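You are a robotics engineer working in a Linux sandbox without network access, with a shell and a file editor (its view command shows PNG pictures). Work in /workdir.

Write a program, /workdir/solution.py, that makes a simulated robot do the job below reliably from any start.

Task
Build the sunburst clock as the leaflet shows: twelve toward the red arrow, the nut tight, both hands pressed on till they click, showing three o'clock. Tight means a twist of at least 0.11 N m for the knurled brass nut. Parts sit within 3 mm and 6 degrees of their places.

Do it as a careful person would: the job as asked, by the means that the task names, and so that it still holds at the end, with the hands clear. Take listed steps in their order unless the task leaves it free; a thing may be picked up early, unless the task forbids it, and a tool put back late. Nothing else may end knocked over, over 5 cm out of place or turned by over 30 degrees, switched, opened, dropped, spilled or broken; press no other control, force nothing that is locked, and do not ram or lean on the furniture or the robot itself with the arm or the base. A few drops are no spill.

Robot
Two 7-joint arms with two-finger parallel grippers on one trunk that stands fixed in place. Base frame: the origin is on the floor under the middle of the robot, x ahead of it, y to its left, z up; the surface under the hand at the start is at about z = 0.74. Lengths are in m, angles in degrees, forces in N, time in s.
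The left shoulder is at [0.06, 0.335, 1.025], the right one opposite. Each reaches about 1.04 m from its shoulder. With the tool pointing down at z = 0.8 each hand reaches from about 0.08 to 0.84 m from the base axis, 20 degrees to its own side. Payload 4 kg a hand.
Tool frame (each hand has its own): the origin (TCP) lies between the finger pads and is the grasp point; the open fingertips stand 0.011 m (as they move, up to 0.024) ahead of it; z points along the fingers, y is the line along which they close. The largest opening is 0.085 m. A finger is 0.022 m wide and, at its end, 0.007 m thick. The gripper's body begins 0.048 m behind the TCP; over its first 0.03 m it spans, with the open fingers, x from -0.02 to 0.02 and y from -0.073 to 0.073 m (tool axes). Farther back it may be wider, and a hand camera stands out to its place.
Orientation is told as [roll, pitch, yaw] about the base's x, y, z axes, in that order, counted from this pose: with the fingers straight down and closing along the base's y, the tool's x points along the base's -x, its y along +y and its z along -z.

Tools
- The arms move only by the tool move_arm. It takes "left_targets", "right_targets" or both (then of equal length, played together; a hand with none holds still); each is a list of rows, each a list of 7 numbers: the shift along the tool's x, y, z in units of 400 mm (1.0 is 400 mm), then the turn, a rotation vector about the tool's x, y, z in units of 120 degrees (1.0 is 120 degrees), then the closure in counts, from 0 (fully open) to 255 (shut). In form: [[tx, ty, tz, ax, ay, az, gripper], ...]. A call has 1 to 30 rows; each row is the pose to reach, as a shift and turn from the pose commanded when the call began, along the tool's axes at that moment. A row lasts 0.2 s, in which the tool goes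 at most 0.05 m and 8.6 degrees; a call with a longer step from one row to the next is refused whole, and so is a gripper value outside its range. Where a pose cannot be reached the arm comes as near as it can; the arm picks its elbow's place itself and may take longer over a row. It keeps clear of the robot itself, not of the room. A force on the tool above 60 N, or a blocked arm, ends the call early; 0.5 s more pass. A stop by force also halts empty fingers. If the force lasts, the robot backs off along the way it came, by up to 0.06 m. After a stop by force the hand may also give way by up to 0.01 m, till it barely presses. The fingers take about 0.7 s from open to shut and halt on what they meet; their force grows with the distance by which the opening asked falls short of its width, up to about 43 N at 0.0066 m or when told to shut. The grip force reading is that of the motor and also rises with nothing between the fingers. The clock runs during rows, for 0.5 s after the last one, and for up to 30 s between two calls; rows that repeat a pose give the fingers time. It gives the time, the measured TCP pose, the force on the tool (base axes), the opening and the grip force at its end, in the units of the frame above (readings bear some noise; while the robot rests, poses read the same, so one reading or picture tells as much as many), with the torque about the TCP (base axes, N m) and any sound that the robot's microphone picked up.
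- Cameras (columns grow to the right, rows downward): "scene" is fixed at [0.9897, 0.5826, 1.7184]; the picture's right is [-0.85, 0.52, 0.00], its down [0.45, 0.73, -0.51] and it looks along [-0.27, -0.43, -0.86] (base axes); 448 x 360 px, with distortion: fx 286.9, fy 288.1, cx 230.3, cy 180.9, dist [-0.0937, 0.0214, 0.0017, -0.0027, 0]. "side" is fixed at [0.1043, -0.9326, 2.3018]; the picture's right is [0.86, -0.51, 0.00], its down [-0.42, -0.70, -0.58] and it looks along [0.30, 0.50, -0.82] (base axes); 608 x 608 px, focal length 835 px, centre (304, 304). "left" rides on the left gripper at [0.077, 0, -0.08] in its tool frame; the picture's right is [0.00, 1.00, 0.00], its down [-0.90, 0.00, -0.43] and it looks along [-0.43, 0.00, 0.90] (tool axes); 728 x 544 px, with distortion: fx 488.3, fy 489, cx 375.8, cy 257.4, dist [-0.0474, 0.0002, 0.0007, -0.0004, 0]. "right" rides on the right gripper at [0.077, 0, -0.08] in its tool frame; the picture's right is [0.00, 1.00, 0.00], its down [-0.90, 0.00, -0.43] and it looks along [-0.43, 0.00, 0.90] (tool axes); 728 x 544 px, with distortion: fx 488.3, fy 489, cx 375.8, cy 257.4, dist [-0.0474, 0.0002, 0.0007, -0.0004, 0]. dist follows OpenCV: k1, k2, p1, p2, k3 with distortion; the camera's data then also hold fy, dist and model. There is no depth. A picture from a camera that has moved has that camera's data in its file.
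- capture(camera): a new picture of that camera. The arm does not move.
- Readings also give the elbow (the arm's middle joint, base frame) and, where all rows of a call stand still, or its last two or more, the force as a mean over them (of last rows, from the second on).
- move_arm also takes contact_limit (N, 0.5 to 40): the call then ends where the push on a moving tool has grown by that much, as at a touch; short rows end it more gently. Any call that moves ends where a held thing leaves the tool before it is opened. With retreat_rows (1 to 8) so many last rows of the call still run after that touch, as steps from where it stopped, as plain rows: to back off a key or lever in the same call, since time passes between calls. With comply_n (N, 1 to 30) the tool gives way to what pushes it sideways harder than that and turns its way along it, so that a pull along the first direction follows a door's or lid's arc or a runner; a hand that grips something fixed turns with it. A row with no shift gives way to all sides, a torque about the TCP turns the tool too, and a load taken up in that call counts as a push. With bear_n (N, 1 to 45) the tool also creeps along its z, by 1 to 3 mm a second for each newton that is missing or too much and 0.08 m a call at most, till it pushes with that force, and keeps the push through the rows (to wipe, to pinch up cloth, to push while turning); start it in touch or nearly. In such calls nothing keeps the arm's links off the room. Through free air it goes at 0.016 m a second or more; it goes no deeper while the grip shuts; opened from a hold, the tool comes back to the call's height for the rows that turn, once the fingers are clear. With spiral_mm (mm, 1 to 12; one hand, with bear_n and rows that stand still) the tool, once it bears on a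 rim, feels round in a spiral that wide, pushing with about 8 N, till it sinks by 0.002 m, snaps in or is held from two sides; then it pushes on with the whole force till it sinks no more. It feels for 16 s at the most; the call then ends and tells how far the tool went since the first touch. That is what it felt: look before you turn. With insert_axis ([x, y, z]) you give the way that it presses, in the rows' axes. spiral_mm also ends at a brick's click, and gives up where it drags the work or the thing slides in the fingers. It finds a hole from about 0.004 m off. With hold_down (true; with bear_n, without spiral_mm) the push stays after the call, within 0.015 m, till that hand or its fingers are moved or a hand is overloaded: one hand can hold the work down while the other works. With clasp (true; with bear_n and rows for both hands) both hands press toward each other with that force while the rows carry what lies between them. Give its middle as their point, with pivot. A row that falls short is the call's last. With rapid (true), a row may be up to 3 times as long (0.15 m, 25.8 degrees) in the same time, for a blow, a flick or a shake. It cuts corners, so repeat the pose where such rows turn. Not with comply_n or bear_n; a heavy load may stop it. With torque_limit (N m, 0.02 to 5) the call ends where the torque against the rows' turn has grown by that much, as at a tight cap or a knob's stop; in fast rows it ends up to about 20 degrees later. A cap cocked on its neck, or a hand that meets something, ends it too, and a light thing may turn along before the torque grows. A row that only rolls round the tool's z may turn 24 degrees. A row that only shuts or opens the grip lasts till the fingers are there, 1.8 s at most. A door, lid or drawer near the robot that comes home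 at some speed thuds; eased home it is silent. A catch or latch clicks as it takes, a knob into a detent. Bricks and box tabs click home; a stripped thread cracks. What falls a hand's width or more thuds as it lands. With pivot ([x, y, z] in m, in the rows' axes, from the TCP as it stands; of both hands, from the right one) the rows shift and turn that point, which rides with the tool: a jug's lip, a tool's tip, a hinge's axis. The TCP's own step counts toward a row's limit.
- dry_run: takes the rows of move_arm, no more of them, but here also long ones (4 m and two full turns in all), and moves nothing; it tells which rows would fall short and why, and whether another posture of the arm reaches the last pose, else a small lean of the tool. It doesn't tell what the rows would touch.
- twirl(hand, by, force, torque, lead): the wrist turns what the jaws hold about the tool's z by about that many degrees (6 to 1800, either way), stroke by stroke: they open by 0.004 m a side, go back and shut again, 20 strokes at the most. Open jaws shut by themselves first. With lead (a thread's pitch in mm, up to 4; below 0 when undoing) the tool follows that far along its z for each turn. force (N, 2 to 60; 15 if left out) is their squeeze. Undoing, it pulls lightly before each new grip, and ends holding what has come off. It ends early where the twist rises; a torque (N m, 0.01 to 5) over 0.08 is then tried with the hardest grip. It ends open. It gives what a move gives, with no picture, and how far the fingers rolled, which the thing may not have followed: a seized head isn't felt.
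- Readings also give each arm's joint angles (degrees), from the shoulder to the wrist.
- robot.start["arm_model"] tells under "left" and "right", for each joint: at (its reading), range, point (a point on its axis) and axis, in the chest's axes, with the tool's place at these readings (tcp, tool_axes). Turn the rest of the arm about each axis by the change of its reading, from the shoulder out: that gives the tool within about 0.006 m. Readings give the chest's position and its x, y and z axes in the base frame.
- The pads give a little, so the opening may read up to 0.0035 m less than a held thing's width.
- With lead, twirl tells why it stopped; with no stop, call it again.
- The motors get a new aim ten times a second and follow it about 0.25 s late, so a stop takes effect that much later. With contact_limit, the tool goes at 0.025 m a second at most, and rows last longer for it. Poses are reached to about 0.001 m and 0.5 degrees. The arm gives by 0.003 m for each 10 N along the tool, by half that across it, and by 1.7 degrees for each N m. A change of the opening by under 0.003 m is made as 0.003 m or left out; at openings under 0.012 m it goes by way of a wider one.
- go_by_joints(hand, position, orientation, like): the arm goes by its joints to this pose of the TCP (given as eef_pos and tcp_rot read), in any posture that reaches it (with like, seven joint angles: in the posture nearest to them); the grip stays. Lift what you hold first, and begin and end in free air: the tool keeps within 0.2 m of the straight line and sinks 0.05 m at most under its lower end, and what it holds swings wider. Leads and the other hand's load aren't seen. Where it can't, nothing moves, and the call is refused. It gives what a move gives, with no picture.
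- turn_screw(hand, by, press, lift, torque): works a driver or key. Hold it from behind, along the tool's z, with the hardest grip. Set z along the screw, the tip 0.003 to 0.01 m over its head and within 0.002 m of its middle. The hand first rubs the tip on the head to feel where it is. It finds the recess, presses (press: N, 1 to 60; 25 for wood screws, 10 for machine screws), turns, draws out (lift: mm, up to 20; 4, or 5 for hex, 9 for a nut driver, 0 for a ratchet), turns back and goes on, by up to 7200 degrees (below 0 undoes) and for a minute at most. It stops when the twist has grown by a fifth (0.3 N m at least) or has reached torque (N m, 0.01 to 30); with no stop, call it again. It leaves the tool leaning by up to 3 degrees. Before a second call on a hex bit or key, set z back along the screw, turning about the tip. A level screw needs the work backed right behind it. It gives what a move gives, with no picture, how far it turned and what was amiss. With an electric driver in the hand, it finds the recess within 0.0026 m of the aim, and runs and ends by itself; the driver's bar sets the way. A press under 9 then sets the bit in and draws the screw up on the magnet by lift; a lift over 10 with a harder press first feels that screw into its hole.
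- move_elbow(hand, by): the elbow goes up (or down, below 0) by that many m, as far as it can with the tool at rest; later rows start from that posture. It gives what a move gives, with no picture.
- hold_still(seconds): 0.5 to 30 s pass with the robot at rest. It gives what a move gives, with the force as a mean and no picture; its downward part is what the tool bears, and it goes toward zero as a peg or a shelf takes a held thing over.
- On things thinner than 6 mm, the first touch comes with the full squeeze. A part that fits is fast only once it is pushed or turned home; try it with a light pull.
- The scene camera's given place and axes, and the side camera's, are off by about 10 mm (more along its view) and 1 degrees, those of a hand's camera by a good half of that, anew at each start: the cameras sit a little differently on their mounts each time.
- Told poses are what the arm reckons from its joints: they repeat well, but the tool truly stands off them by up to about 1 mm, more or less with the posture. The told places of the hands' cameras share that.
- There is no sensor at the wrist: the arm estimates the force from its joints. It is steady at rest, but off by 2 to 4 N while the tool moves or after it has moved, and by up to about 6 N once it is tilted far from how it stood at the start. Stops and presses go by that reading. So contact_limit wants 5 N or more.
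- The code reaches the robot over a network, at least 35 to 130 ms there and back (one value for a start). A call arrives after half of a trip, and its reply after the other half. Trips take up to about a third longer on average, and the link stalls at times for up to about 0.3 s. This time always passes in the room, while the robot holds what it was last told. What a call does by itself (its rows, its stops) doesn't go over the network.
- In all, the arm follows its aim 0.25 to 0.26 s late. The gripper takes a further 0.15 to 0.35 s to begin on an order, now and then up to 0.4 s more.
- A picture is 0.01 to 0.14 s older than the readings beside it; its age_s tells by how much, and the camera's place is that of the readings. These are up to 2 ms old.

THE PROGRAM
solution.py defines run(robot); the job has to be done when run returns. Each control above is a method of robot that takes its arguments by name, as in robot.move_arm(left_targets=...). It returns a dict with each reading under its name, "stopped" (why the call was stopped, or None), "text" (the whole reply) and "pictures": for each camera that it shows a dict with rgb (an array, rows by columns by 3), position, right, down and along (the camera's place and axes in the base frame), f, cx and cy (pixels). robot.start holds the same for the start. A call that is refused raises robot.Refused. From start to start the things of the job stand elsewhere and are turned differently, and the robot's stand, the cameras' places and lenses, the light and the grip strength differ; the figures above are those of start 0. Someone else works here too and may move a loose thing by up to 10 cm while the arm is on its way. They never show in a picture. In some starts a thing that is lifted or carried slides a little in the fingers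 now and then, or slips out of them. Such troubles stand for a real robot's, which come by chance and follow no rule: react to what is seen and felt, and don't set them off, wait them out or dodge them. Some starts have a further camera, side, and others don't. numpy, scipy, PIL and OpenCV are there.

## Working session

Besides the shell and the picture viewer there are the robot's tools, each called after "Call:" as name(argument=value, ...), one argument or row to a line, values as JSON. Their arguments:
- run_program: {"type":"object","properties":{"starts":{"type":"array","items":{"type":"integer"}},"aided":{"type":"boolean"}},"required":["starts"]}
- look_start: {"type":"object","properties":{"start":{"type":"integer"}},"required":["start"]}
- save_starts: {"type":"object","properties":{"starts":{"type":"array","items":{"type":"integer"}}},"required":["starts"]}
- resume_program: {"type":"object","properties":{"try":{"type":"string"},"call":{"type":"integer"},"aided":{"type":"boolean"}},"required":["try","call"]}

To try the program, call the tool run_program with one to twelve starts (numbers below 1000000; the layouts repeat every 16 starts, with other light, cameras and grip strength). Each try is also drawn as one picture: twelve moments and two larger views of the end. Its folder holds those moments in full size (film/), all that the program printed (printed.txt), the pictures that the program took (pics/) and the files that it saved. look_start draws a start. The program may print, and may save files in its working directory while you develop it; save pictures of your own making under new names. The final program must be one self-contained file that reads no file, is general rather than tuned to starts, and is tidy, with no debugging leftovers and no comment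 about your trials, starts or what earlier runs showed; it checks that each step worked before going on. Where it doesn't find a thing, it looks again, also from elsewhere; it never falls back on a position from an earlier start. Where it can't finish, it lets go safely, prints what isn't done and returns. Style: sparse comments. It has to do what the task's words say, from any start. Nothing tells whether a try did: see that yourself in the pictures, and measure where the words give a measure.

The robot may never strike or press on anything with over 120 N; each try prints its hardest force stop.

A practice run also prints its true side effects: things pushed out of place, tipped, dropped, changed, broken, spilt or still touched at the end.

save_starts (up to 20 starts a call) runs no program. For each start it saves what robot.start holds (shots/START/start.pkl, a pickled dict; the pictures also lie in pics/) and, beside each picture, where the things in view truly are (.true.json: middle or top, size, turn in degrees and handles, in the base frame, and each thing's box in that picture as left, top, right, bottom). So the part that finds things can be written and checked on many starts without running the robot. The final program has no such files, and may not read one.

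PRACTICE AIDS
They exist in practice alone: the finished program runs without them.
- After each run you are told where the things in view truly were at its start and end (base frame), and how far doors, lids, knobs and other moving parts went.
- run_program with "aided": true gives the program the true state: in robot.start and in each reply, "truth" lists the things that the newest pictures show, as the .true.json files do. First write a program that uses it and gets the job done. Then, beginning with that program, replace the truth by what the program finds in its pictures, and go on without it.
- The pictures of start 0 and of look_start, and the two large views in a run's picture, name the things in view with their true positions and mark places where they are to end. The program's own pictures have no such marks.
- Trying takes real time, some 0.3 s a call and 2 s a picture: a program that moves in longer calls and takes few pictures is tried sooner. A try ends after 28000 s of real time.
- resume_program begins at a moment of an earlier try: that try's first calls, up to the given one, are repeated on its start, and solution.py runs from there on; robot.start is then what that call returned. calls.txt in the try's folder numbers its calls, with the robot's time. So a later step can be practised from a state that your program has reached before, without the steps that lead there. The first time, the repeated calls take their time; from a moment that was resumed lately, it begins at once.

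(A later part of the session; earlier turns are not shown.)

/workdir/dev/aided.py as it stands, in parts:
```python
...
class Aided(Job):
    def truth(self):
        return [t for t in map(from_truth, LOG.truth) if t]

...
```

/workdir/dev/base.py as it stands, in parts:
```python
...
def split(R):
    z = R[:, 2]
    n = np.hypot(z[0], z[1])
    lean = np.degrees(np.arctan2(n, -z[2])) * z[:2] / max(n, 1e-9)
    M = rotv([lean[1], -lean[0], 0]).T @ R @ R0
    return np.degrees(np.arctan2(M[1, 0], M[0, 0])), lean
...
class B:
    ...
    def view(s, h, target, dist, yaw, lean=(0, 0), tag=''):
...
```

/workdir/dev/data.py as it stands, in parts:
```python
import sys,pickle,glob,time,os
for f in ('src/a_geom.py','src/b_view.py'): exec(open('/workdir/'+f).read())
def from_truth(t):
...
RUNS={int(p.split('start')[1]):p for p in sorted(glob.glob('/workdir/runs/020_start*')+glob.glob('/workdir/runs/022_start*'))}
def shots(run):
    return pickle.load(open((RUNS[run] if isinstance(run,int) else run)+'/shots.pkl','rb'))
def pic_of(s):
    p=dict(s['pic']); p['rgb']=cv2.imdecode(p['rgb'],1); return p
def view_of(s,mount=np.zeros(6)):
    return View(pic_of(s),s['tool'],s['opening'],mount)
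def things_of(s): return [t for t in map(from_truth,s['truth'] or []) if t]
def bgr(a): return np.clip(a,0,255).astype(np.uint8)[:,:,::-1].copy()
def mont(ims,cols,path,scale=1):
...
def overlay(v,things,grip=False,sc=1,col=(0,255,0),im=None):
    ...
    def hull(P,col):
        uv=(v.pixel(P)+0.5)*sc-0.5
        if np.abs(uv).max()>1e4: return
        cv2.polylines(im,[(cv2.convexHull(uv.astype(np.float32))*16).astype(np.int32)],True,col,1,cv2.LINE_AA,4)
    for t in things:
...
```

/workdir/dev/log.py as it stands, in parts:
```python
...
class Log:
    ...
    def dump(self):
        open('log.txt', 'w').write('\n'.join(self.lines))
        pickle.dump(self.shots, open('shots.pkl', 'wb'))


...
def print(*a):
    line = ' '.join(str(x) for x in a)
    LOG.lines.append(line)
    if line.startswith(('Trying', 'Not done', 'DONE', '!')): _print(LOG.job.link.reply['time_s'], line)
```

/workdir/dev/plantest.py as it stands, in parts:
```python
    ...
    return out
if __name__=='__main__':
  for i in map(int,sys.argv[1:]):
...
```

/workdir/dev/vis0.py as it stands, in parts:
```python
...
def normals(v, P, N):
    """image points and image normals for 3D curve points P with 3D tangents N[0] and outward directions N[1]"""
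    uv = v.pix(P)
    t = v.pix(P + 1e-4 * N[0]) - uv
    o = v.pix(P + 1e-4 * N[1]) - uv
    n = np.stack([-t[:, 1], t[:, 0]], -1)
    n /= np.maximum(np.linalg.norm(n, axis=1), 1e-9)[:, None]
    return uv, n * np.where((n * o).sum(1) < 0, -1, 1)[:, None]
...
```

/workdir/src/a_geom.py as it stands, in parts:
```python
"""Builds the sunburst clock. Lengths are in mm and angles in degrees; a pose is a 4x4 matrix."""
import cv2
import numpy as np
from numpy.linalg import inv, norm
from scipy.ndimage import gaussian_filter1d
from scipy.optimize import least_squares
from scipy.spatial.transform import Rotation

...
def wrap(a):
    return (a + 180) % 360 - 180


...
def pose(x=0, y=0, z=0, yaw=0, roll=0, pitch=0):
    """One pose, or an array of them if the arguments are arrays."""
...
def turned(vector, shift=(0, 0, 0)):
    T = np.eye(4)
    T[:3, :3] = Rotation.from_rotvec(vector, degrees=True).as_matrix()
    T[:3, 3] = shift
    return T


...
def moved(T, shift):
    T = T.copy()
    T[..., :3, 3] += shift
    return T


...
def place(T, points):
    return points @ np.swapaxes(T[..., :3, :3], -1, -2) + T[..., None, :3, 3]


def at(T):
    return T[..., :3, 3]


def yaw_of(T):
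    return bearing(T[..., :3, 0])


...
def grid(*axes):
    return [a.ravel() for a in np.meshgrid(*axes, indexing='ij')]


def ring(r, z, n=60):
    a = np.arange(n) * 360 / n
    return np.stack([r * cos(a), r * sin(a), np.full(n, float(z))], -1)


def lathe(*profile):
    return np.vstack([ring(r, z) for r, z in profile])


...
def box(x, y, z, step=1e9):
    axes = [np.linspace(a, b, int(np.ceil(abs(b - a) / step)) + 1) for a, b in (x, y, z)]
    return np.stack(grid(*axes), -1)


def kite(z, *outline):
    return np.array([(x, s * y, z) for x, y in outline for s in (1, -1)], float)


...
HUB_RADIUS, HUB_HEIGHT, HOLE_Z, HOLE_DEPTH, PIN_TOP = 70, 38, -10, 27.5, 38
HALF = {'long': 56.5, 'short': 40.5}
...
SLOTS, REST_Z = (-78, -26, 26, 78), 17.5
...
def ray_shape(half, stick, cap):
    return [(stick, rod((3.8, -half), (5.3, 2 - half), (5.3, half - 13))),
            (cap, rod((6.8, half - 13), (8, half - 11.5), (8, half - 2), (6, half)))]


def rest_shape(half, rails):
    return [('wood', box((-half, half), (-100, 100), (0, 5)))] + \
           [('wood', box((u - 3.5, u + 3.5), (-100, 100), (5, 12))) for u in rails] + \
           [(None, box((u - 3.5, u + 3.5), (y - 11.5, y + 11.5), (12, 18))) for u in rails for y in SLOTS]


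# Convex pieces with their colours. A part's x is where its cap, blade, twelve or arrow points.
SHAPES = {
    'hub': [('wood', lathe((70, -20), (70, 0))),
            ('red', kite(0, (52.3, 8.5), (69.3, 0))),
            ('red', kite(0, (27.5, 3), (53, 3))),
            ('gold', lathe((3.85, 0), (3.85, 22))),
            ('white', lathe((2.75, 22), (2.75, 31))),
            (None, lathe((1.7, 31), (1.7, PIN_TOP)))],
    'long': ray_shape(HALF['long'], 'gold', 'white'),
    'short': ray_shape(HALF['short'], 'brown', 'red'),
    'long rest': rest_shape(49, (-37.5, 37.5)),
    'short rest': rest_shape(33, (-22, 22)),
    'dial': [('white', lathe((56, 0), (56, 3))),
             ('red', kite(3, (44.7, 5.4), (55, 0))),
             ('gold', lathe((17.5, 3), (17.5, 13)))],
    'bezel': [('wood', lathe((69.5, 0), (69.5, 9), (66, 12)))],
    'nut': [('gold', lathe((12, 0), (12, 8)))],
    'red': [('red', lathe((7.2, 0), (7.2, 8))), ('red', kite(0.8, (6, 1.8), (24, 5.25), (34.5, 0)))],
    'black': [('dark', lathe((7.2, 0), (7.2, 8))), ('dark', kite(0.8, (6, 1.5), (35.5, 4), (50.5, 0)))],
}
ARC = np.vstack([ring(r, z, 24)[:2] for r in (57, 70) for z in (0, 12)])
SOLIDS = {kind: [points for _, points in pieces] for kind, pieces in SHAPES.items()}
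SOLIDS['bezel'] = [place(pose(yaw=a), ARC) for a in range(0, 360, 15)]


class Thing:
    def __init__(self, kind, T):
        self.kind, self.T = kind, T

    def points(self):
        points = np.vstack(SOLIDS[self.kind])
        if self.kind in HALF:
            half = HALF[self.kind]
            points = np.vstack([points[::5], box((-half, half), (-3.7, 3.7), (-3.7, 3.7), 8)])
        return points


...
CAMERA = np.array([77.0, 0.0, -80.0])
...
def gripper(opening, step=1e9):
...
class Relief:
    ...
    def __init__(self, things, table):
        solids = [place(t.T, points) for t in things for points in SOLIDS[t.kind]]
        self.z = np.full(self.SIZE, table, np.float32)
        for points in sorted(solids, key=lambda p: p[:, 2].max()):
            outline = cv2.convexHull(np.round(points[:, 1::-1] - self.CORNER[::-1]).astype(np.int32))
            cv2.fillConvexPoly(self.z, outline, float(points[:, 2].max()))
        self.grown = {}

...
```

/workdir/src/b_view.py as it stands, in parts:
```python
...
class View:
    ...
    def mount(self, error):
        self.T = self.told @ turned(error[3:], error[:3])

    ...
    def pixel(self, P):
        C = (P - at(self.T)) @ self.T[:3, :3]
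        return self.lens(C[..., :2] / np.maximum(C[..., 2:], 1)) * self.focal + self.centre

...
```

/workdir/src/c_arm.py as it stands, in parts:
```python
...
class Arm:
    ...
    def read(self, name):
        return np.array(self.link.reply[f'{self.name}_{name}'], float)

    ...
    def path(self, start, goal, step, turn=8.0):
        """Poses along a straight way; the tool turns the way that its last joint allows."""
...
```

```bash
cd /workdir
cat > dev/cal0.py <<'EOF'
exec(open('/workdir/dev/data.py').read())
def sample(img,uv):
    m=np.asarray(uv,np.float32).reshape(-1,uv.shape[-2],2)
    return cv2.remap(img,m,None,cv2.INTER_LINEAR,borderMode=cv2.BORDER_REPLICATE).reshape(uv.shape[:-1]+img.shape[2:])
def silhouette(v,T,V,gap=6):
    uv=v.pixel(place(T,V)); i=cv2.convexHull(uv.astype(np.float32),returnPoints=False)[:,0]; i=np.r_[i,i[0]]
    d=np.diff(uv[i],axis=0); L=norm(d,axis=1); s=np.r_[0,np.cumsum(L)]
    t=np.arange(0,s[-1],max(gap,s[-1]/150)); k=np.searchsorted(s,t,'right')-1
    P=V[i[k]]+((t-s[k])/L[k])[:,None]*(V[i[k+1]]-V[i[k]])
    return P,(d/L[:,None])[k][:,::-1]*(1,-1)
def edges(v,uv,n,w,pol):
    t=np.arange(-w-2,w+2.01,0.5); tg=n[:,::-1]*(-1,1)
    base=uv[:,None]+t[None,:,None]*n[:,None]
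    prof=sum(sample(v.rgb,base+k*tg[:,None]) for k in (-1.5,-.5,.5,1.5))/4
    sc=gaussian_filter1d(prof,1.6,axis=1,order=1,mode='nearest')@pol*2
    i=np.argmax(sc[:,4:-4],1)+4; r=np.arange(len(i)); a,b,c=sc[r,i-1],sc[r,i],sc[r,i+1]
    H,W=v.rgb.shape[:2]
    ok=(b>=a)&(b>=c)&(b>4)&(uv>3).all(1)&(uv<(W-4,H-4)).all(1)
    return uv+(t[i]+0.25*(a-c)/np.minimum(a-2*b+c,-1e-6))[:,None]*n,ok
def calibrate(views,hub):
    V=SHAPES['hub'][0][1]; x=np.r_[np.zeros(6),hub]
    for w in (45,25,12,6,3):
        obs=[]
        for v in views:
            v.mount(x[:6]); T=pose(*x[6:]); P,n=silhouette(v,T,V)
            q,ok=edges(v,v.pixel(place(T,P)),n,w,np.array([-1,-.2,.6*1.6])); obs.append((P[ok],n[ok],q[ok]))
        def res(x):
            out=[x[:3]/6,x[3:6]/.6]
            for v,(P,n,q) in zip(views,obs):
                v.mount(x[:6]); out.append(((v.pixel(P+x[6:])-q)*n).sum(1))
            return np.concatenate(out)
        r=least_squares(res,x,loss='cauchy',f_scale=max(w/6,.7)); x=r.x
    return x,np.median(np.abs(r.fun)),len(r.fun)
if __name__=='__main__':
    np.set_printoptions(precision=2,suppress=True,linewidth=150)
    M={}
    for r in sorted(RUNS):
        S=shots(r)
        for arm in ('left','right'):
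            C=[s for s in S if s['tag']=='calib' and s['arm']==arm][:6]
            hub=[t for t in things_of(C[0]) if t.kind=='hub'][0]
            x,e,n=calibrate([view_of(s) for s in C],at(hub.T))
            M[r,arm]=x[:6]; print(r,arm,len(C),x[:6],x[6:]-at(hub.T),round(e,2),n)
    pickle.dump(M,open('/workdir/dev/mounts.pkl','wb'))
EOF
time python3 dev/cal0.py
```

```text
0 left 6 [ 0.51  2.01 -2.74 -0.42  0.47  0.71] [ 0.42 -0.04 -0.7 ] 0.16 846
0 right 6 [ 1.55 -2.33  4.33 -0.01  0.05 -0.33] [ 0.21 -0.19  0.11] 0.2 856
1 left 6 [-1.53 -2.85  4.04 -0.16  0.09 -0.1 ] [-0.43 -0.52  0.63] 0.34 856
1 right 6 [-0.98 -3.27 -2.7   0.16 -0.53 -0.27] [-0.63 -0.82  0.63] 0.19 847
2 left 6 [-1.1  -4.72  6.76  0.14  0.07  0.28] [-0.3  -0.08 -0.59] 0.17 859
2 right 6 [  3.58  -7.25 -13.43  -0.19   0.31   0.11] [-0.24  0.05  0.33] 0.19 831
3 left 6 [ 2.25  4.6   2.12 -0.1  -0.06  0.3 ] [-0.04 -0.83  0.04] 0.17 854
3 right 6 [-10.67  -0.12 -13.18  -0.13   0.48   0.15] [ 0.2  -0.59 -0.27] 0.16 832
4 left 4 [-0.83  1.93  2.27  0.32  0.09 -0.02] [ 0.19 -0.04  0.35] 0.13 566
4 right 6 [ 6.72  1.83  0.7   0.05 -0.55  0.04] [ 0.09 -0.38  0.48] 0.15 849
5 left 6 [  0.82   0.94 -10.57   0.15   0.17  -0.36] [ 1.36 -0.24  1.  ] 0.16 836
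5 right 6 [ 0.19 -4.76 -2.09  0.29 -0.43  0.51] [ 0.26  0.26 -0.7 ] 0.16 843
6 left 6 [ 1.26 -4.83 -0.45 -0.34 -0.08 -0.36] [-0.1  -0.24 -0.24] 0.23 849
6 right 6 [ 4.2  -6.18 12.3   0.13  0.07 -0.39] [-0.08 -0.44 -0.15] 0.16 868
7 left 6 [-4.98 -1.88  1.73 -0.52  0.23  0.12] [-0.19  0.5  -1.03] 0.25 851
7 right 6 [ 1.57  2.45  4.97 -0.14 -0.47  0.08] [-0.2  -0.69  1.87] 0.17 853
9 left 6 [-0.82  0.38 11.05 -1.04 -0.19 -0.37] [-0.25 -0.12  0.56] 0.22 848
9 right 6 [-3.92  0.58 -8.35 -0.01  0.13 -0.6 ] [ 0.24 -0.69 -1.1 ] 0.14 837
10 left 6 [11.01  0.78 -1.69  0.01 -0.22  0.16] [-0.17  0.2  -1.34] 0.24 846
10 right 6 [-7.68 -2.75  2.17 -0.36  0.62  0.23] [-0.17 -0.41 -0.2 ] 0.12 852
11 left 6 [-1.74 -1.9  -3.44  0.18  0.18 -0.47] [ 0.01  0.23 -0.55] 0.14 844
11 right 6 [ -1.16  -5.68 -12.08  -0.17   0.45   0.08] [ 0.38 -0.3  -0.68] 0.12 828
12 left 6 [ 9.35  5.54 -1.59 -0.19 -0.07  0.54] [-0.11  0.14  0.86] 0.22 849
12 right 6 [ 2.79 -1.3   6.2   0.24  0.15  0.38] [-0.21  0.01  0.72] 0.21 858
14 left 6 [-6.82  7.21  7.6  -0.48 -0.12 -0.59] [-0.21 -0.19  0.07] 0.22 817
14 right 6 [-1.16 -0.27 -5.61  0.4   0.64  0.21] [-0.34 -0.28  0.39] 0.14 842
15 left 6 [ -3.8   -3.61 -10.6   -0.6   -0.1   -0.69] [0.32 0.05 0.08] 0.18 831
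15 right 6 [ 2.12 -0.95  8.62 -0.15 -0.2  -0.34] [-0.19 -1.19  0.27] 0.21 862
real	0m8.333s
user	0m7.119s
sys	0m0.589s
```

```bash
cd /workdir; cat >> dev/data.py <<'EOF'
MOUNTS=pickle.load(open('/workdir/dev/mounts.pkl','rb')) if os.path.exists('/workdir/dev/mounts.pkl') else {}
EOF
cat > dev/stats.py <<'EOF'
exec(open('/workdir/dev/data.py').read())
import collections
D=collections.defaultdict(list); rng=np.random.default_rng(0)
def fill(m,v,P,val):
    uv=v.pixel(P)
    if np.abs(uv).max()<5000: cv2.fillConvexPoly(m,cv2.convexHull(np.round(uv).astype(np.int32)),val)
for r in sorted(RUNS):
    S=shots(r); tabs=collections.defaultdict(list)
    for s in S:
        if s['tag'] not in('survey','pre','inspect'): continue
        v=view_of(s,MOUNTS[r,s['arm']]); m=np.zeros(v.rgb.shape[:2],np.int32); names=['none','table']
        fill(m,v,box((490,930),(-450,480),(740,740),20)[:, :],1) if s['tag']=='survey' else None
        if s['tag']!='survey':
            c=at(v.T)+v.T[:3,2]*(740-v.T[2,3])/v.T[2,2]
            fill(m,v,box((max(490,c[0]-120),min(930,c[0]+120)),(c[1]-120,c[1]+120),(740,740),20),1)
        pcs=[(t.kind,c,place(t.T,P)) for t in things_of(s) for c,P in SHAPES[t.kind]]
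        for k,c,P in sorted(pcs,key=lambda p:p[2][:,2].max() if p[0]!='bezel' else 0):
            names.append(f'{k}/{c}'); fill(m,v,P,len(names)-1)
            if k=='bezel':
                T=pose(*P.mean(0)[:2],P[:,2].min()); fill(m,v,place(T,lathe((57,0),(57,10))),0)
        for P in gripper(v.opening): fill(m,v,place(v.tool,P),0)
        mf=m.astype(np.float32); k=np.ones((5,5),np.uint8); pure=cv2.erode(mf,k)==cv2.dilate(mf,k)
        img=cv2.GaussianBlur(v.rgb,(0,0),0.8)
        if (pure&(m==1)).sum()<1000: continue
        L=np.log(img+8); tab=np.median(L[pure&(m==1)],0); tabs[s['arm']].append(tab)
        for i,n in enumerate(names[1:],1):
            px=L[pure&(m==i)]
            if len(px)>15: D[n].append(px[rng.integers(len(px),size=40)]-tab)
    for a,t in tabs.items():
        t=np.array(t); c=np.c_[t[:,0]-t[:,2],t[:,0]-t[:,1],t.mean(1)]
        print(r,a,len(t),c.mean(0).round(2),c.std(0).round(2))
pickle.dump(dict(D),open('/workdir/tmp/stats.pkl','wb'))
EOF
time python3 dev/stats.py; python3 - <<'EOF'
import pickle,numpy as np
D=pickle.load(open('/workdir/tmp/stats.pkl','rb'))
np.set_printoptions(precision=2,suppress=True,linewidth=170)
for n in sorted(D):
    a=np.array(D[n]); f=np.stack([a[...,0]-a[...,2],a[...,0]-a[...,1],a[...,1]-a[...,2],a.mean(-1)],-1)
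    med=np.median(f,1)
    print('%-16s'%n,len(a),*[nm+str(np.percentile(med[:,k],(1,10,50,90,99))) for k,nm in enumerate(('rb','rg','gb','L'))])
EOF
```

```text
0 left 45 [-0.17 -0.06  5.23] [0.01 0.01 0.09]
0 right 19 [-0.34 -0.16  5.08] [0.01 0.   0.08]
1 left 31 [-0.16 -0.07  5.25] [0.01 0.   0.09]
1 right 20 [-0.2  -0.08  5.16] [0.01 0.01 0.05]
2 left 33 [-0.24 -0.1   4.98] [0.01 0.01 0.08]
2 right 16 [-0.28 -0.13  4.98] [0.01 0.   0.08]
3 left 39 [-0.28 -0.11  5.26] [0.01 0.01 0.09]
3 right 31 [-0.27 -0.09  5.17] [0.01 0.01 0.06]
4 left 2 [-0.17 -0.07  5.33] [0. 0. 0.]
4 right 2 [-0.14 -0.05  5.22] [0.   0.   0.05]
5 left 36 [-0.23 -0.11  5.13] [0.01 0.   0.1 ]
5 right 18 [-0.26 -0.11  5.04] [0.01 0.   0.08]
6 left 21 [-0.3  -0.13  5.18] [0.01 0.01 0.08]
6 right 28 [-0.3  -0.14  5.15] [0.01 0.   0.07]
7 left 30 [-0.23 -0.1   4.99] [0.03 0.02 0.11]
7 right 24 [-0.15 -0.06  5.39] [0.03 0.01 0.07]
9 left 34 [-0.25 -0.13  5.14] [0.01 0.01 0.1 ]
9 right 20 [-0.26 -0.11  5.14] [0.01 0.   0.09]
10 left 21 [-0.17 -0.06  5.29] [0.01 0.01 0.08]
10 right 27 [-0.23 -0.09  5.12] [0.01 0.   0.08]
11 left 24 [-0.23 -0.12  5.16] [0.01 0.   0.08]
11 right 13 [-0.2  -0.09  5.13] [0.01 0.   0.06]
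12 left 28 [-0.29 -0.13  5.18] [0.01 0.01 0.1 ]
12 right 16 [-0.3  -0.14  5.18] [0.01 0.   0.07]
14 left 17 [-0.24 -0.11  5.22] [0.01 0.01 0.1 ]
14 right 31 [-0.25 -0.11  5.14] [0.01 0.01 0.09]
15 left 24 [-0.3  -0.14  5.14] [0.01 0.01 0.08]
15 right 18 [-0.33 -0.16  5.12] [0.01 0.01 0.11]
bezel/wood       371 rb[0.38 0.58 0.67 0.71 0.74] rg[0.18 0.24 0.27 0.29 0.3 ] gb[0.21 0.35 0.39 0.42 0.44] L[-0.71 -0.5  -0.35 -0.2  -0.09]
black/dark       521 rb[0.06 0.14 0.17 0.19 0.21] rg[0.04 0.08 0.09 0.1  0.11] gb[0.02 0.06 0.07 0.08 0.1 ] L[-1.11 -0.89 -0.65 -0.32 -0.24]
dial/gold        381 rb[1.23 1.31 1.38 1.43 1.46] rg[0.27 0.33 0.35 0.36 0.37] gb[0.92 0.98 1.03 1.07 1.09] L[-0.53 -0.41 -0.26 -0.11 -0.01]
dial/red         290 rb[0.46 1.07 1.35 1.44 1.54] rg[0.31 0.92 1.19 1.25 1.34] gb[0.13 0.14 0.17 0.19 0.23] L[-0.75 -0.63 -0.49 -0.32  0.14]
dial/white       427 rb[0.15 0.19 0.27 0.3  0.66] rg[0.05 0.07 0.11 0.13 0.27] gb[0.09 0.12 0.15 0.17 0.39] L[-0.25  0.19  0.36  0.44  0.52]
hub/None         51 rb[0.65 0.81 1.16 1.29 1.38] rg[0.15 0.22 0.34 0.45 0.52] gb[0.39 0.57 0.8  0.91 0.98] L[-0.65 -0.45 -0.25  0.05  0.19]
hub/gold         67 rb[0.89 1.08 1.27 1.41 1.67] rg[0.22 0.29 0.34 0.4  0.62] gb[0.67 0.79 0.93 1.01 1.13] L[-1.15 -0.65 -0.4  -0.2  -0.04]
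hub/red          653 rb[0.61 0.71 1.24 1.3  1.33] rg[0.26 0.29 1.08 1.13 1.16] gb[0.12 0.15 0.17 0.43 0.47] L[-0.72 -0.53 -0.43 -0.28 -0.15]
hub/white        41 rb[0.26 0.27 0.35 0.42 0.54] rg[0.12 0.12 0.16 0.19 0.21] gb[0.14 0.15 0.19 0.23 0.31] L[-0.46 -0.33 -0.07  0.18  0.26]
hub/wood         465 rb[0.38 0.49 0.59 0.73 0.77] rg[0.06 0.15 0.23 0.3  0.31] gb[0.29 0.33 0.36 0.44 0.46] L[-0.52 -0.38  0.09  0.2   0.28]
long rest/None   1569 rb[0.58 0.64 0.74 0.81 0.89] rg[0.28 0.31 0.33 0.36 0.39] gb[0.29 0.33 0.4  0.45 0.5 ] L[-0.72 -0.45 -0.2  -0.05  0.07]
long rest/wood   1226 rb[0.25 0.66 0.73 0.78 0.92] rg[0.12 0.3  0.33 0.35 0.41] gb[0.13 0.35 0.4  0.44 0.51] L[-0.92 -0.35 -0.1   0.02  0.12]
long/gold        1834 rb[0.91 1.17 1.31 1.42 1.46] rg[0.16 0.26 0.33 0.36 0.37] gb[0.76 0.91 0.99 1.07 1.1 ] L[-0.54 -0.36 -0.21 -0.03  0.08]
long/white       1748 rb[0.14 0.18 0.26 0.29 0.31] rg[0.05 0.07 0.11 0.13 0.15] gb[0.09 0.11 0.14 0.16 0.18] L[-0.03  0.17  0.31  0.41  0.51]
nut/gold         350 rb[0.39 0.68 1.19 1.29 1.37] rg[0.07 0.13 0.32 0.35 0.38] gb[0.26 0.55 0.88 0.95 0.99] L[-0.78 -0.53 -0.34  0.24  0.35]
red/red          536 rb[0.72 0.78 1.05 1.28 1.37] rg[0.63 0.69 0.94 1.14 1.21] gb[0.05 0.08 0.11 0.14 0.19] L[-0.79 -0.61 -0.37 -0.02  0.05]
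short rest/None  1148 rb[0.52 0.6  0.65 0.74 0.86] rg[0.25 0.29 0.31 0.34 0.39] gb[0.27 0.31 0.35 0.4  0.47] L[-0.68 -0.41 -0.12  0.    0.09]
short rest/wood  974 rb[0.47 0.58 0.64 0.69 0.8 ] rg[0.14 0.26 0.3  0.32 0.37] gb[0.28 0.31 0.34 0.37 0.45] L[-0.89 -0.36 -0.03  0.11  0.23]
short/brown      1494 rb[0.76 0.87 0.92 0.96 1.01] rg[0.35 0.4  0.41 0.43 0.45] gb[0.41 0.47 0.51 0.54 0.56] L[-0.85 -0.68 -0.5  -0.33 -0.25]
short/red        1463 rb[0.72 0.89 1.   1.06 1.09] rg[0.65 0.83 0.94 1.01 1.04] gb[0.   0.03 0.05 0.06 0.08] L[-0.66 -0.48 -0.35 -0.23 -0.09]
table            668 rb[-0.02 -0.01 -0.    0.01  0.03] rg[-0.01 -0.01 -0.    0.    0.01] gb[-0.01 -0.    0.    0.01  0.02] L[-0.1  -0.04  0.    0.04  0.09]
real	0m27.293s
user	0m26.664s
sys	0m0.327s
```

```bash
cd /workdir; cp src/b_view.py dev/b_view_old.py
python3 - <<'EOF'
s=open('src/a_geom.py').read()
s=s.replace("from scipy.optimize import least_squares\n","")
s=s.replace("import cv2\n","from functools import cached_property\n\nimport cv2\n",1)
a=s.index("def rest_shape"); b=s.index("class Thing")
s=s[:a]+'''def rest_shape(half, rails):
    return [('warm', box((-half, half), (-100, 100), (0, 5)))] + \\
           [(None, box((u - 3.5, u + 3.5), (-100, 100), (5, 12))) for u in rails] + \\
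           [(None, box((u - 3.5, u + 3.5), (y - 11.5, y + 11.5), (12, 18))) for u in rails for y in SLOTS]


# Convex pieces with their colours, from the bottom up. A part's x is where its cap, blade, twelve or arrow points.
SHAPES = {
    'hub': [('warm', lathe((70, -20), (70, 0))),
            ('red', kite(0, (52.3, 8.5), (69.3, 0))),
            ('red', kite(0, (27.5, 3), (53, 3))),
            (None, lathe((3.85, 0), (3.85, 22), (1.7, PIN_TOP)))],
    'long': ray_shape(HALF['long'], 'gold', 'white'),
    'short': ray_shape(HALF['short'], 'brown', 'red'),
    'long rest': rest_shape(49, (-37.5, 37.5)),
    'short rest': rest_shape(33, (-22, 22)),
    'dial': [('white', lathe((56, 0), (56, 3))),
             ('red', kite(3, (44.7, 5.4), (55, 0))),
             ('gold', lathe((17.5, 3), (17.5, 13)))],
    'bezel': [('warm', lathe((69.5, 0), (69.5, 9), (66, 12))), ('gap', ring(57, 5))],
    'nut': [('gold', lathe((12, 0), (12, 8)))],
    'red': [('red', kite(0.8, (6, 1.8), (24, 5.25), (34.5, 0))), ('red', lathe((7.2, 0), (7.2, 8)))],
    'black': [('dark', kite(0.8, (6, 1.5), (35.5, 4), (50.5, 0))), ('dark', lathe((7.2, 0), (7.2, 8)))],
}
ARC = np.vstack([ring(r, z, 24)[:2] for r in (57, 70) for z in (0, 12)])
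SOLIDS = {kind: [points for _, points in pieces] for kind, pieces in SHAPES.items()}
SOLIDS['bezel'] = [place(pose(yaw=a), ARC) for a in range(0, 360, 15)]


'''+s[b:]
s=s.replace('''        self.kind, self.T = kind, T

''','''        self.kind, self.T = kind, T

    def solids(self):
        return [place(self.T, points) for points in SOLIDS[self.kind]]

''')
s=s.replace("solids = [place(t.T, points) for t in things for points in SOLIDS[t.kind]]","solids = [points for thing in things for points in thing.solids()]")
open('src/a_geom.py','w').write(s)
EOF
cat > src/b_view.py <<'EOF'


# ---------------------------------------------------------------- pictures

def rows(x, ys, z, step):
    return np.vstack([box(x, (y, y), (z, z), step) for y in ys])


def rings(radii, z, n):
    return np.vstack([ring(r, z, n) for r in radii])


def ray_pattern(half, stick):
    sides = rows((3 - half, half - 16), (-8.5, 8.5), 0, 9)
    ends = np.vstack([rows((u, u), (-2.5, 0, 2.5), 0, 1) for u in (-half - 3, half - 9)])
    return stick, rows((2 - half, half - 15), (-2.5, 2.5), 0, 8)[::-1], np.vstack([sides, ends])


def rest_pattern(half):
    around = [rows((u, u), np.linspace(-95, 95, 16), 5, 1) for u in (-half - 7, half + 7)]
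    return [('warm', rows((6 - half, half - 6), (0, -47, 47, -93, 93), 5, half / 2),
             np.vstack(around + [rows((5 - half, half - 5), (-108, 108), 5, 9)]))]


def hand_pattern(colour, start, end, flank):
    return [(colour, ring(4.8, 5, 8), ring(11.5, 4, 14)[1:]),
            (colour, rows((start, end), (-1, 1), 0.8, 3), rows((start, end), (-flank, flank), 0.8, 3))]


# For each kind of thing: a colour, points that have it and points that do not.
PATTERNS = {
    'hub': [('warm', rings((25, 47, 64), -1, 16)[::-1], ring(80, -9, 36)),
            ('red', rows((32, 62), (0,), 0, 5), rows((32, 62), (-13, 13), 0, 10))],
    'dial': [('gold', rings((10, 14), 8, 10), ring(25, 5, 16)),
             ('white', ring(30, 3, 16), ring(13, 8, 8)),
             ('red', rows((47, 50), (-1, 1), 3, 3), rows((48, 48), (-11, 11), 3, 1))],
    'bezel': [('warm', rings((61, 66), 6, 24), rings((50, 77), 6, 24))],
    'nut': [('warm', rings((7.5, 9.5), 5, 10), ring(16, 4, 16))],
    'red': hand_pattern('red', 15, 29, 8),
    'black': hand_pattern('dark', 20, 42, 7),
    'long': [ray_pattern(HALF['long'], 'gold'),
             ('white', ring(3.5, 0, 6) + (50, 0, 0), rows((-63, 30), (0,), 0, 50))],
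    'short': [('red', ring(3.5, 0, 6) + (34, 0, 0), ring(13, 0, 12) + (34, 0, 0)), ray_pattern(HALF['short'], 'brown')],
    'long rest': rest_pattern(49),
    'short rest': rest_pattern(33),
}
ANY_TURN = np.arange(0, 360, 4.0)
SEARCH = {'hub': (6, ANY_TURN[::2]), 'dial': (3, ANY_TURN), 'bezel': (3, [0]), 'nut': (2, [0]),
          'red': (2, ANY_TURN), 'black': (2, ANY_TURN), 'long': (3, ANY_TURN), 'short': (2.5, ANY_TURN),
          'long rest': (6, ANY_TURN[:45]), 'short rest': (6, ANY_TURN[:45])}  # step and turns
WORK_AREA = (430, 1000), (-650, 650)
FLAT = np.array([5, 5, 0, 5, 0, 0])  # how far a pose may stray in x, y, z, yaw, roll and pitch


def ramp(x, low, high):
    return np.clip((x - low) / (high - low), 0, 1)


class Camera:
    def __init__(self):
        self.error = np.zeros(6)  # of its mount: shift and turn
        self.tint = None          # the colour that the table has in its pictures


class View:
    """A hand camera's picture, freed from distortion."""

    def __init__(self, picture, camera, tool, opening):
        self.K = np.array([[picture['f'], 0, picture['cx']], [0, picture.get('fy', picture['f']), picture['cy']], [0, 0, 1]])
        self.rgb = cv2.undistort(np.asarray(picture['rgb'], np.float32), self.K, np.array(picture.get('dist', np.zeros(5)), float))
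        self.camera, self.tool, self.opening = camera, tool, opening
        self.told = np.eye(4)
        self.told[:3, :3] = Rotation.from_matrix(np.array([picture[k] for k in ('right', 'down', 'along')]).T).as_matrix()
        self.told[:3, 3] = place(tool, CAMERA[None])[0]
        if camera.tint is None:
            colours = np.log(cv2.blur(self.rgb, (7, 7)) + 8).reshape(-1, 3)
            bluest = np.argsort(colours[:, 0] - colours[:, 2])[len(colours) // 20:len(colours) // 3]
            camera.tint = colours[bluest].mean(0) - colours[bluest].mean()

    @property
    def T(self):
        return self.told @ turned(self.camera.error[3:], self.camera.error[:3])

    def pixel(self, points, T=np.eye(4)):
        M = (self.K @ (inv(self.T) @ T)[..., :3, :]).astype(np.float32)
        h = M[..., :3] @ points.T.astype(np.float32) + M[..., 3:]
        return np.swapaxes(h[..., :2, :] / np.maximum(h[..., 2:, :], 1), -1, -2)

    def scale(self, T):
        """Pixels to the millimetre at a pose."""
        return self.K[0, 0] / max((inv(self.T) @ T)[2, 3], 50)

    def pick(self, image, uv):
        u, v = [np.clip(uv[..., k] + 0.5, 0, image.shape[1 - k] - 1).astype(np.int32) for k in (0, 1)]
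        return image[v, u]

    @cached_property
    def colours(self):
        """How much each pixel has of each colour, from 0 to 1."""
        r, g, b = np.moveaxis(np.log(cv2.GaussianBlur(self.rgb, (0, 0), 0.8) + 8) - self.camera.tint, -1, 0)
        rg, gb, light = r - g, g - b, (r + g + b) / 3
        shade = cv2.morphologyEx(cv2.blur(light, (7, 7)), cv2.MORPH_CLOSE, np.ones((75, 75))) - light
        red, gold, grey = ramp(rg - gb, 0.15, 0.45), ramp(gb - rg, 0.25, 0.45), ramp(rg + gb, 0.55, 0.4)
        dark = ramp(shade + 2 * np.clip(rg + gb, 0, 0.15), 0.35, 0.6) * grey
        return {'red': red, 'gold': gold, 'dark': dark, 'warm': ramp(gb, 0.17, 0.29) * (1 - red),
                'brown': ramp(rg + gb + 0.4 * shade, 0.8, 1.0) * (1 - red) * (1 - gold),
                'white': ramp(rg + gb, 0.08, 0.18) * grey * (1 - dark), 'table': ramp(rg + gb, 0.14, 0.08)}

    @cached_property
    def contrasts(self):
        """For each colour, a picture in which it is brighter than its surroundings."""
        r, g, b = np.moveaxis(self.rgb * np.exp((-0.12, 0, 0.14) - self.camera.tint), -1, 0).astype(np.float32)
        return {'warm': r - b, 'gap': b - r, 'gold': g - b, 'red': r - g, 'brown': -b, 'dark': -g, 'white': np.minimum(r, b)}

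    def open_area(self, covers=()):
        """The pixels that show neither the fingers nor any of these solids."""
        hidden = np.pad(np.zeros(np.subtract(self.rgb.shape[:2], 4), np.uint8), 2, constant_values=1)
        for points in [place(self.tool, finger) for finger in gripper(self.opening)] + list(covers):
            uv = self.pixel(points)
            if np.abs(uv).max() < 1e4:
                cv2.fillConvexPoly(hidden, cv2.convexHull(np.round(uv).astype(np.int32)), 1)
        return cv2.dilate(hidden, np.ones((5, 5))) == 0

    def match(self, kind, poses, covers=()):
        """How well the picture agrees with a thing at each pose, from 0 to 1."""
        seen = self.open_area(covers)
        weights = np.where(seen, 1, 0.2)
        score = np.ones(len(poses))
        for colour, inner, outer in PATTERNS[kind]:
            image = np.dstack([weights * np.where(seen, self.colours[colour], 0.5), weights]).astype(np.float32)

            def share(points, chosen):
                sums = self.pick(image, self.pixel(points, poses[chosen])).sum(1)
                return sums[:, 0] / sums[:, 1]

            left = np.flatnonzero(score > 0.1)
            for chosen in np.array_split(left, len(left) // 10000 + 1):
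                score[chosen] *= np.maximum(share(inner, chosen) - share(outer, chosen), 0)
        return np.where(score > 0.1, score, 0)

    def search(self, kind, z, covers=()):
        """Scores and poses of the things of a kind that seem to lie at that height."""
        step, turns = SEARCH[kind]
        colour, inner, _ = PATTERNS[kind][0]
        x, y = grid(*[np.arange(*span, step) for span in WORK_AREA])
        uv = self.pixel(np.c_[x, y, np.full(len(x), z + inner[0, 2])])
        hit = self.pick(self.colours[colour] * self.open_area(covers), uv) > 0.6
        poses = (pose(x[hit], y[hit], z)[:, None] @ pose(yaw=turns) @ pose(*-inner[0, :2])).reshape(-1, 4, 4)
        score = self.match(kind, poses, covers)
        found = []
        while len(found) < 6 and score.size and score.max() > 0.15:
            best = score.argmax()
            found.append(self.refine(kind, poses[best], covers=covers))
            score[norm(at(poses) - at(poses[best]), axis=1) < 10 * step] = 0
        return [(self.match(kind, T[None], covers)[0], T) for T in found]

    def edges(self, T, pieces, width, covers=()):
        """Points on the outlines of the pieces, the edges that the picture shows near them, and their normals."""
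        found = []
        for k, (colour, points) in enumerate(pieces):
            if colour is None:
                continue
            uv = self.pixel(points, T)
            hull = cv2.convexHull(np.ascontiguousarray(uv), returnPoints=False)[:, 0]
            hull = np.r_[hull, hull[0]]
            sides = np.diff(uv[hull], axis=0)
            length = np.r_[0, np.cumsum(norm(sides, axis=1))]
            along = np.arange(0, length[-1], max(2.5, length[-1] / 200))
            side = np.searchsorted(length, along, 'right') - 1
            P = np.stack([np.interp(along, length, axis) for axis in points[hull].T], -1)
            tangent = (sides / np.maximum(norm(sides, axis=1), 1e-6)[:, None])[side]
            normal = tangent[:, ::-1] * (1, -1)

            offsets = np.arange(-width - 2, width + 2.1, 0.5)
            lines = self.pixel(P, T)[:, None] + offsets[:, None] * normal[:, None]
            profile = sum(cv2.remap(self.contrasts[colour], (lines + s * tangent[:, None]).astype(np.float32), None, cv2.INTER_LINEAR)
                          for s in (-1, 0, 1)) / 3
            fall = -2 * gaussian_filter1d(profile, 1.6, order=1, mode='nearest')
            others = [place(T, p) for j, (c, p) in enumerate(pieces) if j > k or j < k and c == colour]
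            seen = self.pick(self.open_area([*covers, *others]), lines)
            i, j = np.arange(len(P)), (fall * seen)[:, 4:-4].argmax(1) + 4
            a, b, c = fall[i, j - 1], fall[i, j], fall[i, j + 1]
            good = (b >= a) & (b >= c) & (b > 4) & seen[i, j] & seen[:, len(offsets) // 2]
            edge = lines[i, j] + normal * (0.25 * (a - c) / np.minimum(a - 2 * b + c, -1e-6))[:, None]
            found.append(np.c_[P, edge, normal][good])
        return np.split(np.vstack(found), [3, 5], axis=1)

    def refine(self, kind, T, spread=FLAT, covers=(), pieces=None, reach=4, pivot=None):
        """The pose near T at which the outline fits best; it strays in the frame of the pivot."""
        pivot = T if pivot is None else pivot

        def scene(x):
            return [(self, pivot @ pose(*x) @ inv(pivot) @ T, pieces or SHAPES[kind], covers)]

        widths = np.geomspace(max(reach * self.scale(T), 3), 2.5, 3)
        return scene(adjust(scene, spread, widths))[0][1]


def adjust(scene, spread, widths):
    """Fits outlines to edges. scene(x) lists view, pose, pieces and covers; spread is how far x is likely to stray."""
    x = np.zeros(len(spread))
    for width in widths:
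        found = [view.edges(T, pieces, width, covers) for view, T, pieces, covers in scene(x * spread)]

        def misses(x):
            return np.concatenate([((view.pixel(P, T) - edge) * normal).sum(1)
                                   for (view, T, *_), (P, edge, normal) in zip(scene(x * spread), found)])

        for _ in range(4):
            miss = misses(x)
            J = np.stack([(misses(x + 0.02 * e) - miss) / 0.02 for e in np.eye(len(x))], 1)
            JW = J.T / (1 + (miss / max(width / 4, 0.7)) ** 2) * min(1, 30 * len(found) / max(len(miss), 1))
            x = x - np.linalg.solve(JW @ J + np.eye(len(x)), JW @ miss + x)
    return x * spread


def calibrate(views, hub):
    """Finds the errors of the cameras' mounts, and with them the hub's true place."""
    cameras = list({view.camera: None for view in views})

    def scene(x):
        own = dict(zip(cameras, x[1:].reshape(-1, 8)))
        for camera in cameras:
            camera.error = own[camera][2:]
        return [(view, moved(hub, (*own[view.camera][:2], x[0])), SHAPES['hub'][:1], ()) for view in views]

    spread = np.array([20] + [20, 20, 7, 7, 7, 0.6, 0.6, 0.6] * len(cameras))
    return scene(adjust(scene, spread, (50, 30, 12, 6, 3)))[0][1]
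EOF
python3 - <<'EOF'
s=open('/workdir/dev/data.py').read()
s=s.replace('''def view_of(s,mount=np.zeros(6)):
    return View(pic_of(s),s['tool'],s['opening'],mount)''','''def view_of(s,cams=None):
    return View(pic_of(s),cams[s['arm']] if cams else Camera(),s['tool'],s['opening'])
def cams_of(r,S,calibrated=True):
    cams={a:Camera() for a in ('left','right')}
    for s in S[:4]: view_of(s,cams)
    if calibrated:
        for a in cams: cams[a].error=MOUNTS[r,a]
    return cams''')
s=s.replace("uv.astype(np.float32))*16","np.ascontiguousarray(uv,np.float32))*16")
open('/workdir/dev/data.py','w').write(s)
EOF
cat > dev/cal1.py <<'EOF'
exec(open('/workdir/dev/data.py').read())
np.set_printoptions(precision=1,suppress=True,linewidth=150)
M=dict(MOUNTS)
for r in sorted(RUNS):
    S=shots(r); cams=cams_of(r,S,False); t0=time.time()
    found=[f for s in S[:4] for f in view_of(s,cams).search('hub',778)]
    found.sort(key=lambda f:-f[0]); t1=time.time()
    C=[s for s in S if s['tag']=='calib'][:12]
    true=[t for t in things_of(C[0]) if t.kind=='hub'][0].T
    hub=calibrate([view_of(s,cams) for s in C],found[0][1])
    print(r,[round(f[0],2) for f in found],at(found[0][1])-at(true),round(yaw_of(found[0][1])-yaw_of(true),1),'cal',at(hub)-at(true),*[cams[a].error[:3]-MOUNTS[r,a][:3] for a in cams],'%.1f %.1f'%(t1-t0,time.time()-t1))
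    for a in cams: M[r,a]=cams[a].error
pickle.dump(M,open('/workdir/dev/mounts1.pkl','wb'))
EOF
python3 dev/cal1.py
```

```text
0 [np.float64(0.96), np.float64(0.95), np.float64(0.24), np.float64(0.17), np.float64(0.17), np.float64(0.13), np.float64(0.0), np.float64(0.0)] [-1.2  3.2  0. ] -0.6 cal [ 0.3 -0.1 -0.3] [ 0.   0.2 -0.3] [ 0.  -0.2  0.4] 1.1 0.7
1 [np.float64(0.95), np.float64(0.94), np.float64(0.24), np.float64(0.21), np.float64(0.21), np.float64(0.17), np.float64(0.16)] [-4.9 -8.3  0. ] 0.3 cal [-0.6 -0.8  0.6] [-0.1 -0.1  0.2] [-0.  -0.   0.1] 1.0 0.7
2 [np.float64(0.96), np.float64(0.95), np.float64(0.29), np.float64(0.28), np.float64(0.14), np.float64(0.0)] [-5.9 -3.3  0. ] 1.5 cal [-0.1  0.1 -0.4] [ 0.   0.  -0.2] [-0.  -0.3  0.7] 0.9 0.8
3 [np.float64(0.98), np.float64(0.95), np.float64(0.28), np.float64(0.19), np.float64(0.19), np.float64(0.17), np.float64(0.17), np.float64(0.16), np.float64(0.0), np.float64(0.0)] [  1.5 -12.9   0. ] 2.8 cal [ 0.2 -0.6 -0.2] [ 0.  -0.1  0.3] [ 0.1  0.  -0. ] 0.9 0.7
4 [np.float64(0.96), np.float64(0.93), np.float64(0.89), np.float64(0.25), np.float64(0.25), np.float64(0.24), np.float64(0.23), np.float64(0.21), np.float64(0.19)] [-0.5 -0.6  0. ] 0.5 cal [ 0.1 -0.3  0.3] [-0.  -0.1  0.1] [-0.1 -0.1  0.2] 1.2 0.5
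5 [np.float64(0.96), np.float64(0.96), np.float64(0.28), np.float64(0.27), np.float64(0.22), np.float64(0.2), np.float64(0.17), np.float64(0.11), np.float64(0.11), np.float64(0.11), np.float64(0.0)] [-1.6  3.4  0. ] -0.4 cal [-0.1  0.   0.5] [ 0.  -0.3  0.5] [-0.   0.6 -1.2] 1.1 0.7
6 [np.float64(0.96), np.float64(0.95), np.float64(0.37), np.float64(0.24), np.float64(0.22), np.float64(0.21), np.float64(0.17), np.float64(0.11), np.float64(0.0)] [-4.6  6.3  0. ] -0.1 cal [-0.1 -0.4 -0.2] [-0.  0. -0.] [ 0.  -0.   0.1] 1.1 0.8
7 [np.float64(0.94), np.float64(0.88), np.float64(0.26), np.float64(0.25), np.float64(0.22), np.float64(0.19), np.float64(0.18), np.float64(0.18), np.float64(0.16), np.float64(0.13)] [ 1.5 -2.1  0. ] -0.4 cal [ 0.2 -0.4 -0.2] [-0.1  0.3 -0.7] [-0.  -0.9  2.1] 0.9 0.6
9 [np.float64(0.97), np.float64(0.96), np.float64(0.25), np.float64(0.16), np.float64(0.11), np.float64(0.11), np.float64(0.0)] [ 2.4 -6.1  0. ] -2.8 cal [-0.  -0.8  0.1] [ 0.1 -0.1  0.4] [ 0.1  0.5 -1.1] 0.8 0.7
10 [np.float64(0.96), np.float64(0.95), np.float64(0.27), np.float64(0.24), np.float64(0.12), np.float64(0.12), np.float64(0.0)] [-0.2 -2.3 -0. ] -0.7 cal [-0.1 -0.4 -0.4] [-0.1  0.2 -0.7] [ 0.1 -0.1  0.2] 0.8 0.6
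11 [np.float64(0.96), np.float64(0.95), np.float64(0.92), np.float64(0.32), np.float64(0.22), np.float64(0.2), np.float64(0.14), np.float64(0.0)] [-2.9 -0.4  0. ] 0.0 cal [ 0.4 -0.3 -0.6] [-0.  -0.1  0.1] [ 0.  0. -0.] 1.0 0.6
12 [np.float64(0.95), np.float64(0.95), np.float64(0.29), np.float64(0.25), np.float64(0.22), np.float64(0.18), np.float64(0.0)] [-4.8  7.6  0. ] -0.8 cal [-0.2 -0.   0.8] [ 0.  -0.1  0.1] [ 0.  -0.  -0.1] 0.9 0.6
14 [np.float64(0.96), np.float64(0.96), np.float64(0.31), np.float64(0.25), np.float64(0.22), np.float64(0.17), np.float64(0.17), np.float64(0.17), np.float64(0.14)] [ 11.4 -12.6   0. ] 0.8 cal [-0.3 -0.3  0.3] [-0.   0.1 -0.2] [ 0.1 -0.1  0.1] 0.9 0.7
15 [np.float64(0.96), np.float64(0.96), np.float64(0.25), np.float64(0.23), np.float64(0.19), np.float64(0.18)] [ 0.1 -0.3  0. ] -2.5 cal [-0.2 -1.2  0.2] [ 0.   0.  -0.1] [-0.  -0.1  0.1] 1.1 0.7
```

```bash
cd /workdir; cp dev/mounts1.pkl dev/mounts.pkl; cat > dev/det1.py <<'EOF'
exec(open('/workdir/dev/data.py').read())
import collections
np.set_printoptions(precision=2,suppress=True,linewidth=170)
Z={'long':17.5,'short':17.5}
R=collections.defaultdict(list); F=collections.defaultdict(list); TM=collections.defaultdict(float)
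kinds=sys.argv[1].split(',') if len(sys.argv)>1 else [k for k in PATTERNS if k!='hub']
for r in sorted(RUNS):
    S=shots(r); cams=cams_of(r,S); truth=[]
    for s in S[:4]:
        for t in things_of(s):
            if not any(o.kind==t.kind and norm(at(o.T)-at(t.T))<5 for o in truth): truth.append(t)
    V=[view_of(s,cams) for s in S[:4]]
    hub=[t for t in truth if t.kind=='hub'][0]
    for kind in kinds:
        t0=time.time()
        found=[(sc,T,i) for i,v in enumerate(V) for sc,T in v.search(kind,740+Z.get(kind,0),hub.solids())]
        TM[kind]+=time.time()-t0
        mine=[t for t in truth if t.kind==kind]
        for t in mine:
            near=[f for f in found if norm((at(f[1])-at(t.T))[:2])<12]
            if not near: R[kind].append((0,0,0,r)); print('missed',r,kind,at(t.T)); continue
            sc,T,i=max(near,key=lambda f:f[0]); dy=wrap(yaw_of(T)-yaw_of(t.T))
            if 'rest' in kind: dy=wrap(2*dy)/2
            if kind in('nut','bezel'): dy=0
            R[kind].append((sc,norm((at(T)-at(t.T))[:2]),abs(dy),r))
        F[kind]+=[(round(float(sc),2),r,i,*map(int,at(T)[:2])) for sc,T,i in found if all(norm((at(T)-at(t.T))[:2])>=12 for t in mine)]
for k in kinds:
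    a=np.array(R[k]); o=a[np.argsort(a[:,0])]
    print('%-10s'%k,'t%.1f'%(TM[k]/len(RUNS)),'score',o[:3,0],o[:3,3].astype(int),np.median(a[:,0]).round(2),'pos',np.percentile(a[:,1],(50,90,100)),'yaw',np.percentile(a[:,2],(50,90,100)),'\n     false',sorted(F[k])[::-1][:5])
EOF
time python3 dev/det1.py
```

```text
dial       t0.7 score [0.99 1.   1.  ] [1 0 2] 1.0 pos [1.58 2.48 2.98] yaw [0.56 0.66 1.04] 
     false []
bezel      t0.5 score [0.98 0.99 1.  ] [7 4 1] 1.0 pos [1.15 1.79 3.05] yaw [0. 0. 0.] 
     false [(0.36, 10, 3, 525, -397), (0.34, 14, 3, 539, -367), (0.33, 0, 3, 555, -453), (0.32, 4, 2, 549, -112), (0.31, 14, 3, 582, 98)]
nut        t0.5 score [1. 1. 1.] [0 1 2] 1.0 pos [1.4  2.05 3.44] yaw [0. 0. 0.] 
     false [(0.7, 11, 2, 609, -249), (0.69, 12, 3, 578, -366), (0.68, 2, 3, 621, 238), (0.61, 7, 3, 615, 223), (0.6, 12, 1, 564, -209)]
red        t0.5 score [0.98 0.98 0.99] [3 0 9] 1.0 pos [1.27 2.24 2.43] yaw [0.33 1.05 1.08] 
     false [(0.64, 4, 1, 584, 95), (0.63, 14, 2, 744, -511), (0.63, 11, 3, 683, 3), (0.63, 7, 2, 662, -181), (0.61, 15, 3, 561, -92)]
black      t3.5 score [0.9  0.97 0.97] [12 14  1] 1.0 pos [0.78 1.95 2.54] yaw [0.21 0.49 0.68] 
     false [(0.63, 2, 2, 919, -605), (0.61, 5, 2, 516, -250), (0.58, 5, 1, 525, 252), (0.57, 11, 2, 610, -594), (0.55, 7, 3, 808, -352)]
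long       t0.7 score [0.87 0.88 0.89] [7 1 6] 0.92 pos [1.32 2.56 3.69] yaw [0.33 0.87 1.14] 
     false [(0.35, 1, 1, 577, 309), (0.19, 2, 1, 601, 427), (0.18, 4, 1, 659, 350), (0.17, 12, 1, 669, 324), (0.17, 3, 0, 494, 256)]
short      t0.6 score [0.54 0.57 0.64] [ 1  2 12] 0.74 pos [1.66 2.75 3.98] yaw [0.28 0.62 3.59] 
     false [(0.43, 12, 2, 579, -239), (0.42, 15, 2, 560, -244), (0.41, 2, 3, 583, -340), (0.41, 1, 3, 591, -283), (0.39, 7, 3, 616, -310)]
long rest  t0.9 score [0.83 0.83 0.89] [14  3  7] 0.94 pos [1.76 4.14 4.46] yaw [0.49 1.09 2.02] 
     false [(0.72, 0, 3, 720, 127), (0.7, 4, 2, 625, -174), (0.65, 6, 3, 565, -361), (0.64, 14, 3, 562, 168), (0.64, 11, 1, 587, -156)]
short rest t0.9 score [0.82 0.83 0.85] [14 15  3] 0.89 pos [0.8  3.97 6.07] yaw [0.31 0.59 0.82] 
     false [(0.79, 4, 1, 621, 370), (0.78, 2, 1, 616, 342), (0.76, 12, 1, 626, 306), (0.76, 7, 1, 607, 314), (0.72, 0, 2, 587, -272)]
real	2m7.491s
user	2m28.845s
sys	0m1.273s
```

```bash
cd /workdir; cat > dev/cls.py <<'EOF'
exec(open('/workdir/dev/data.py').read())
PAL={'table':(90,40,0),'white':(255,255,255),'warm':(60,130,130),'brown':(160,0,160),'gold':(0,230,255),'red':(0,0,255),'dark':(0,255,0)}
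def classes(v):
    im=np.zeros(v.rgb.shape,np.float32)
    for k,c in PAL.items():
        a=v.colours[k][...,None]; im=im*(1-a)+a*np.array(c)
    im[~v.open_area()]*=0.4
    return im.astype(np.uint8)
if __name__=='__main__':
    ims=[]
    for a in sys.argv[1:]:
        r,i=map(int,a.split(':')); S=shots(r); v=view_of(S[i],cams_of(r,S)); ims+=[bgr(v.rgb),classes(v)]
    mont(ims,4,'/workdir/tmp/a.png',0.62)
EOF
python3 dev/cls.py 1:1 7:3 7:2 11:1 12:36 12:70
```

```text
(no output)
```

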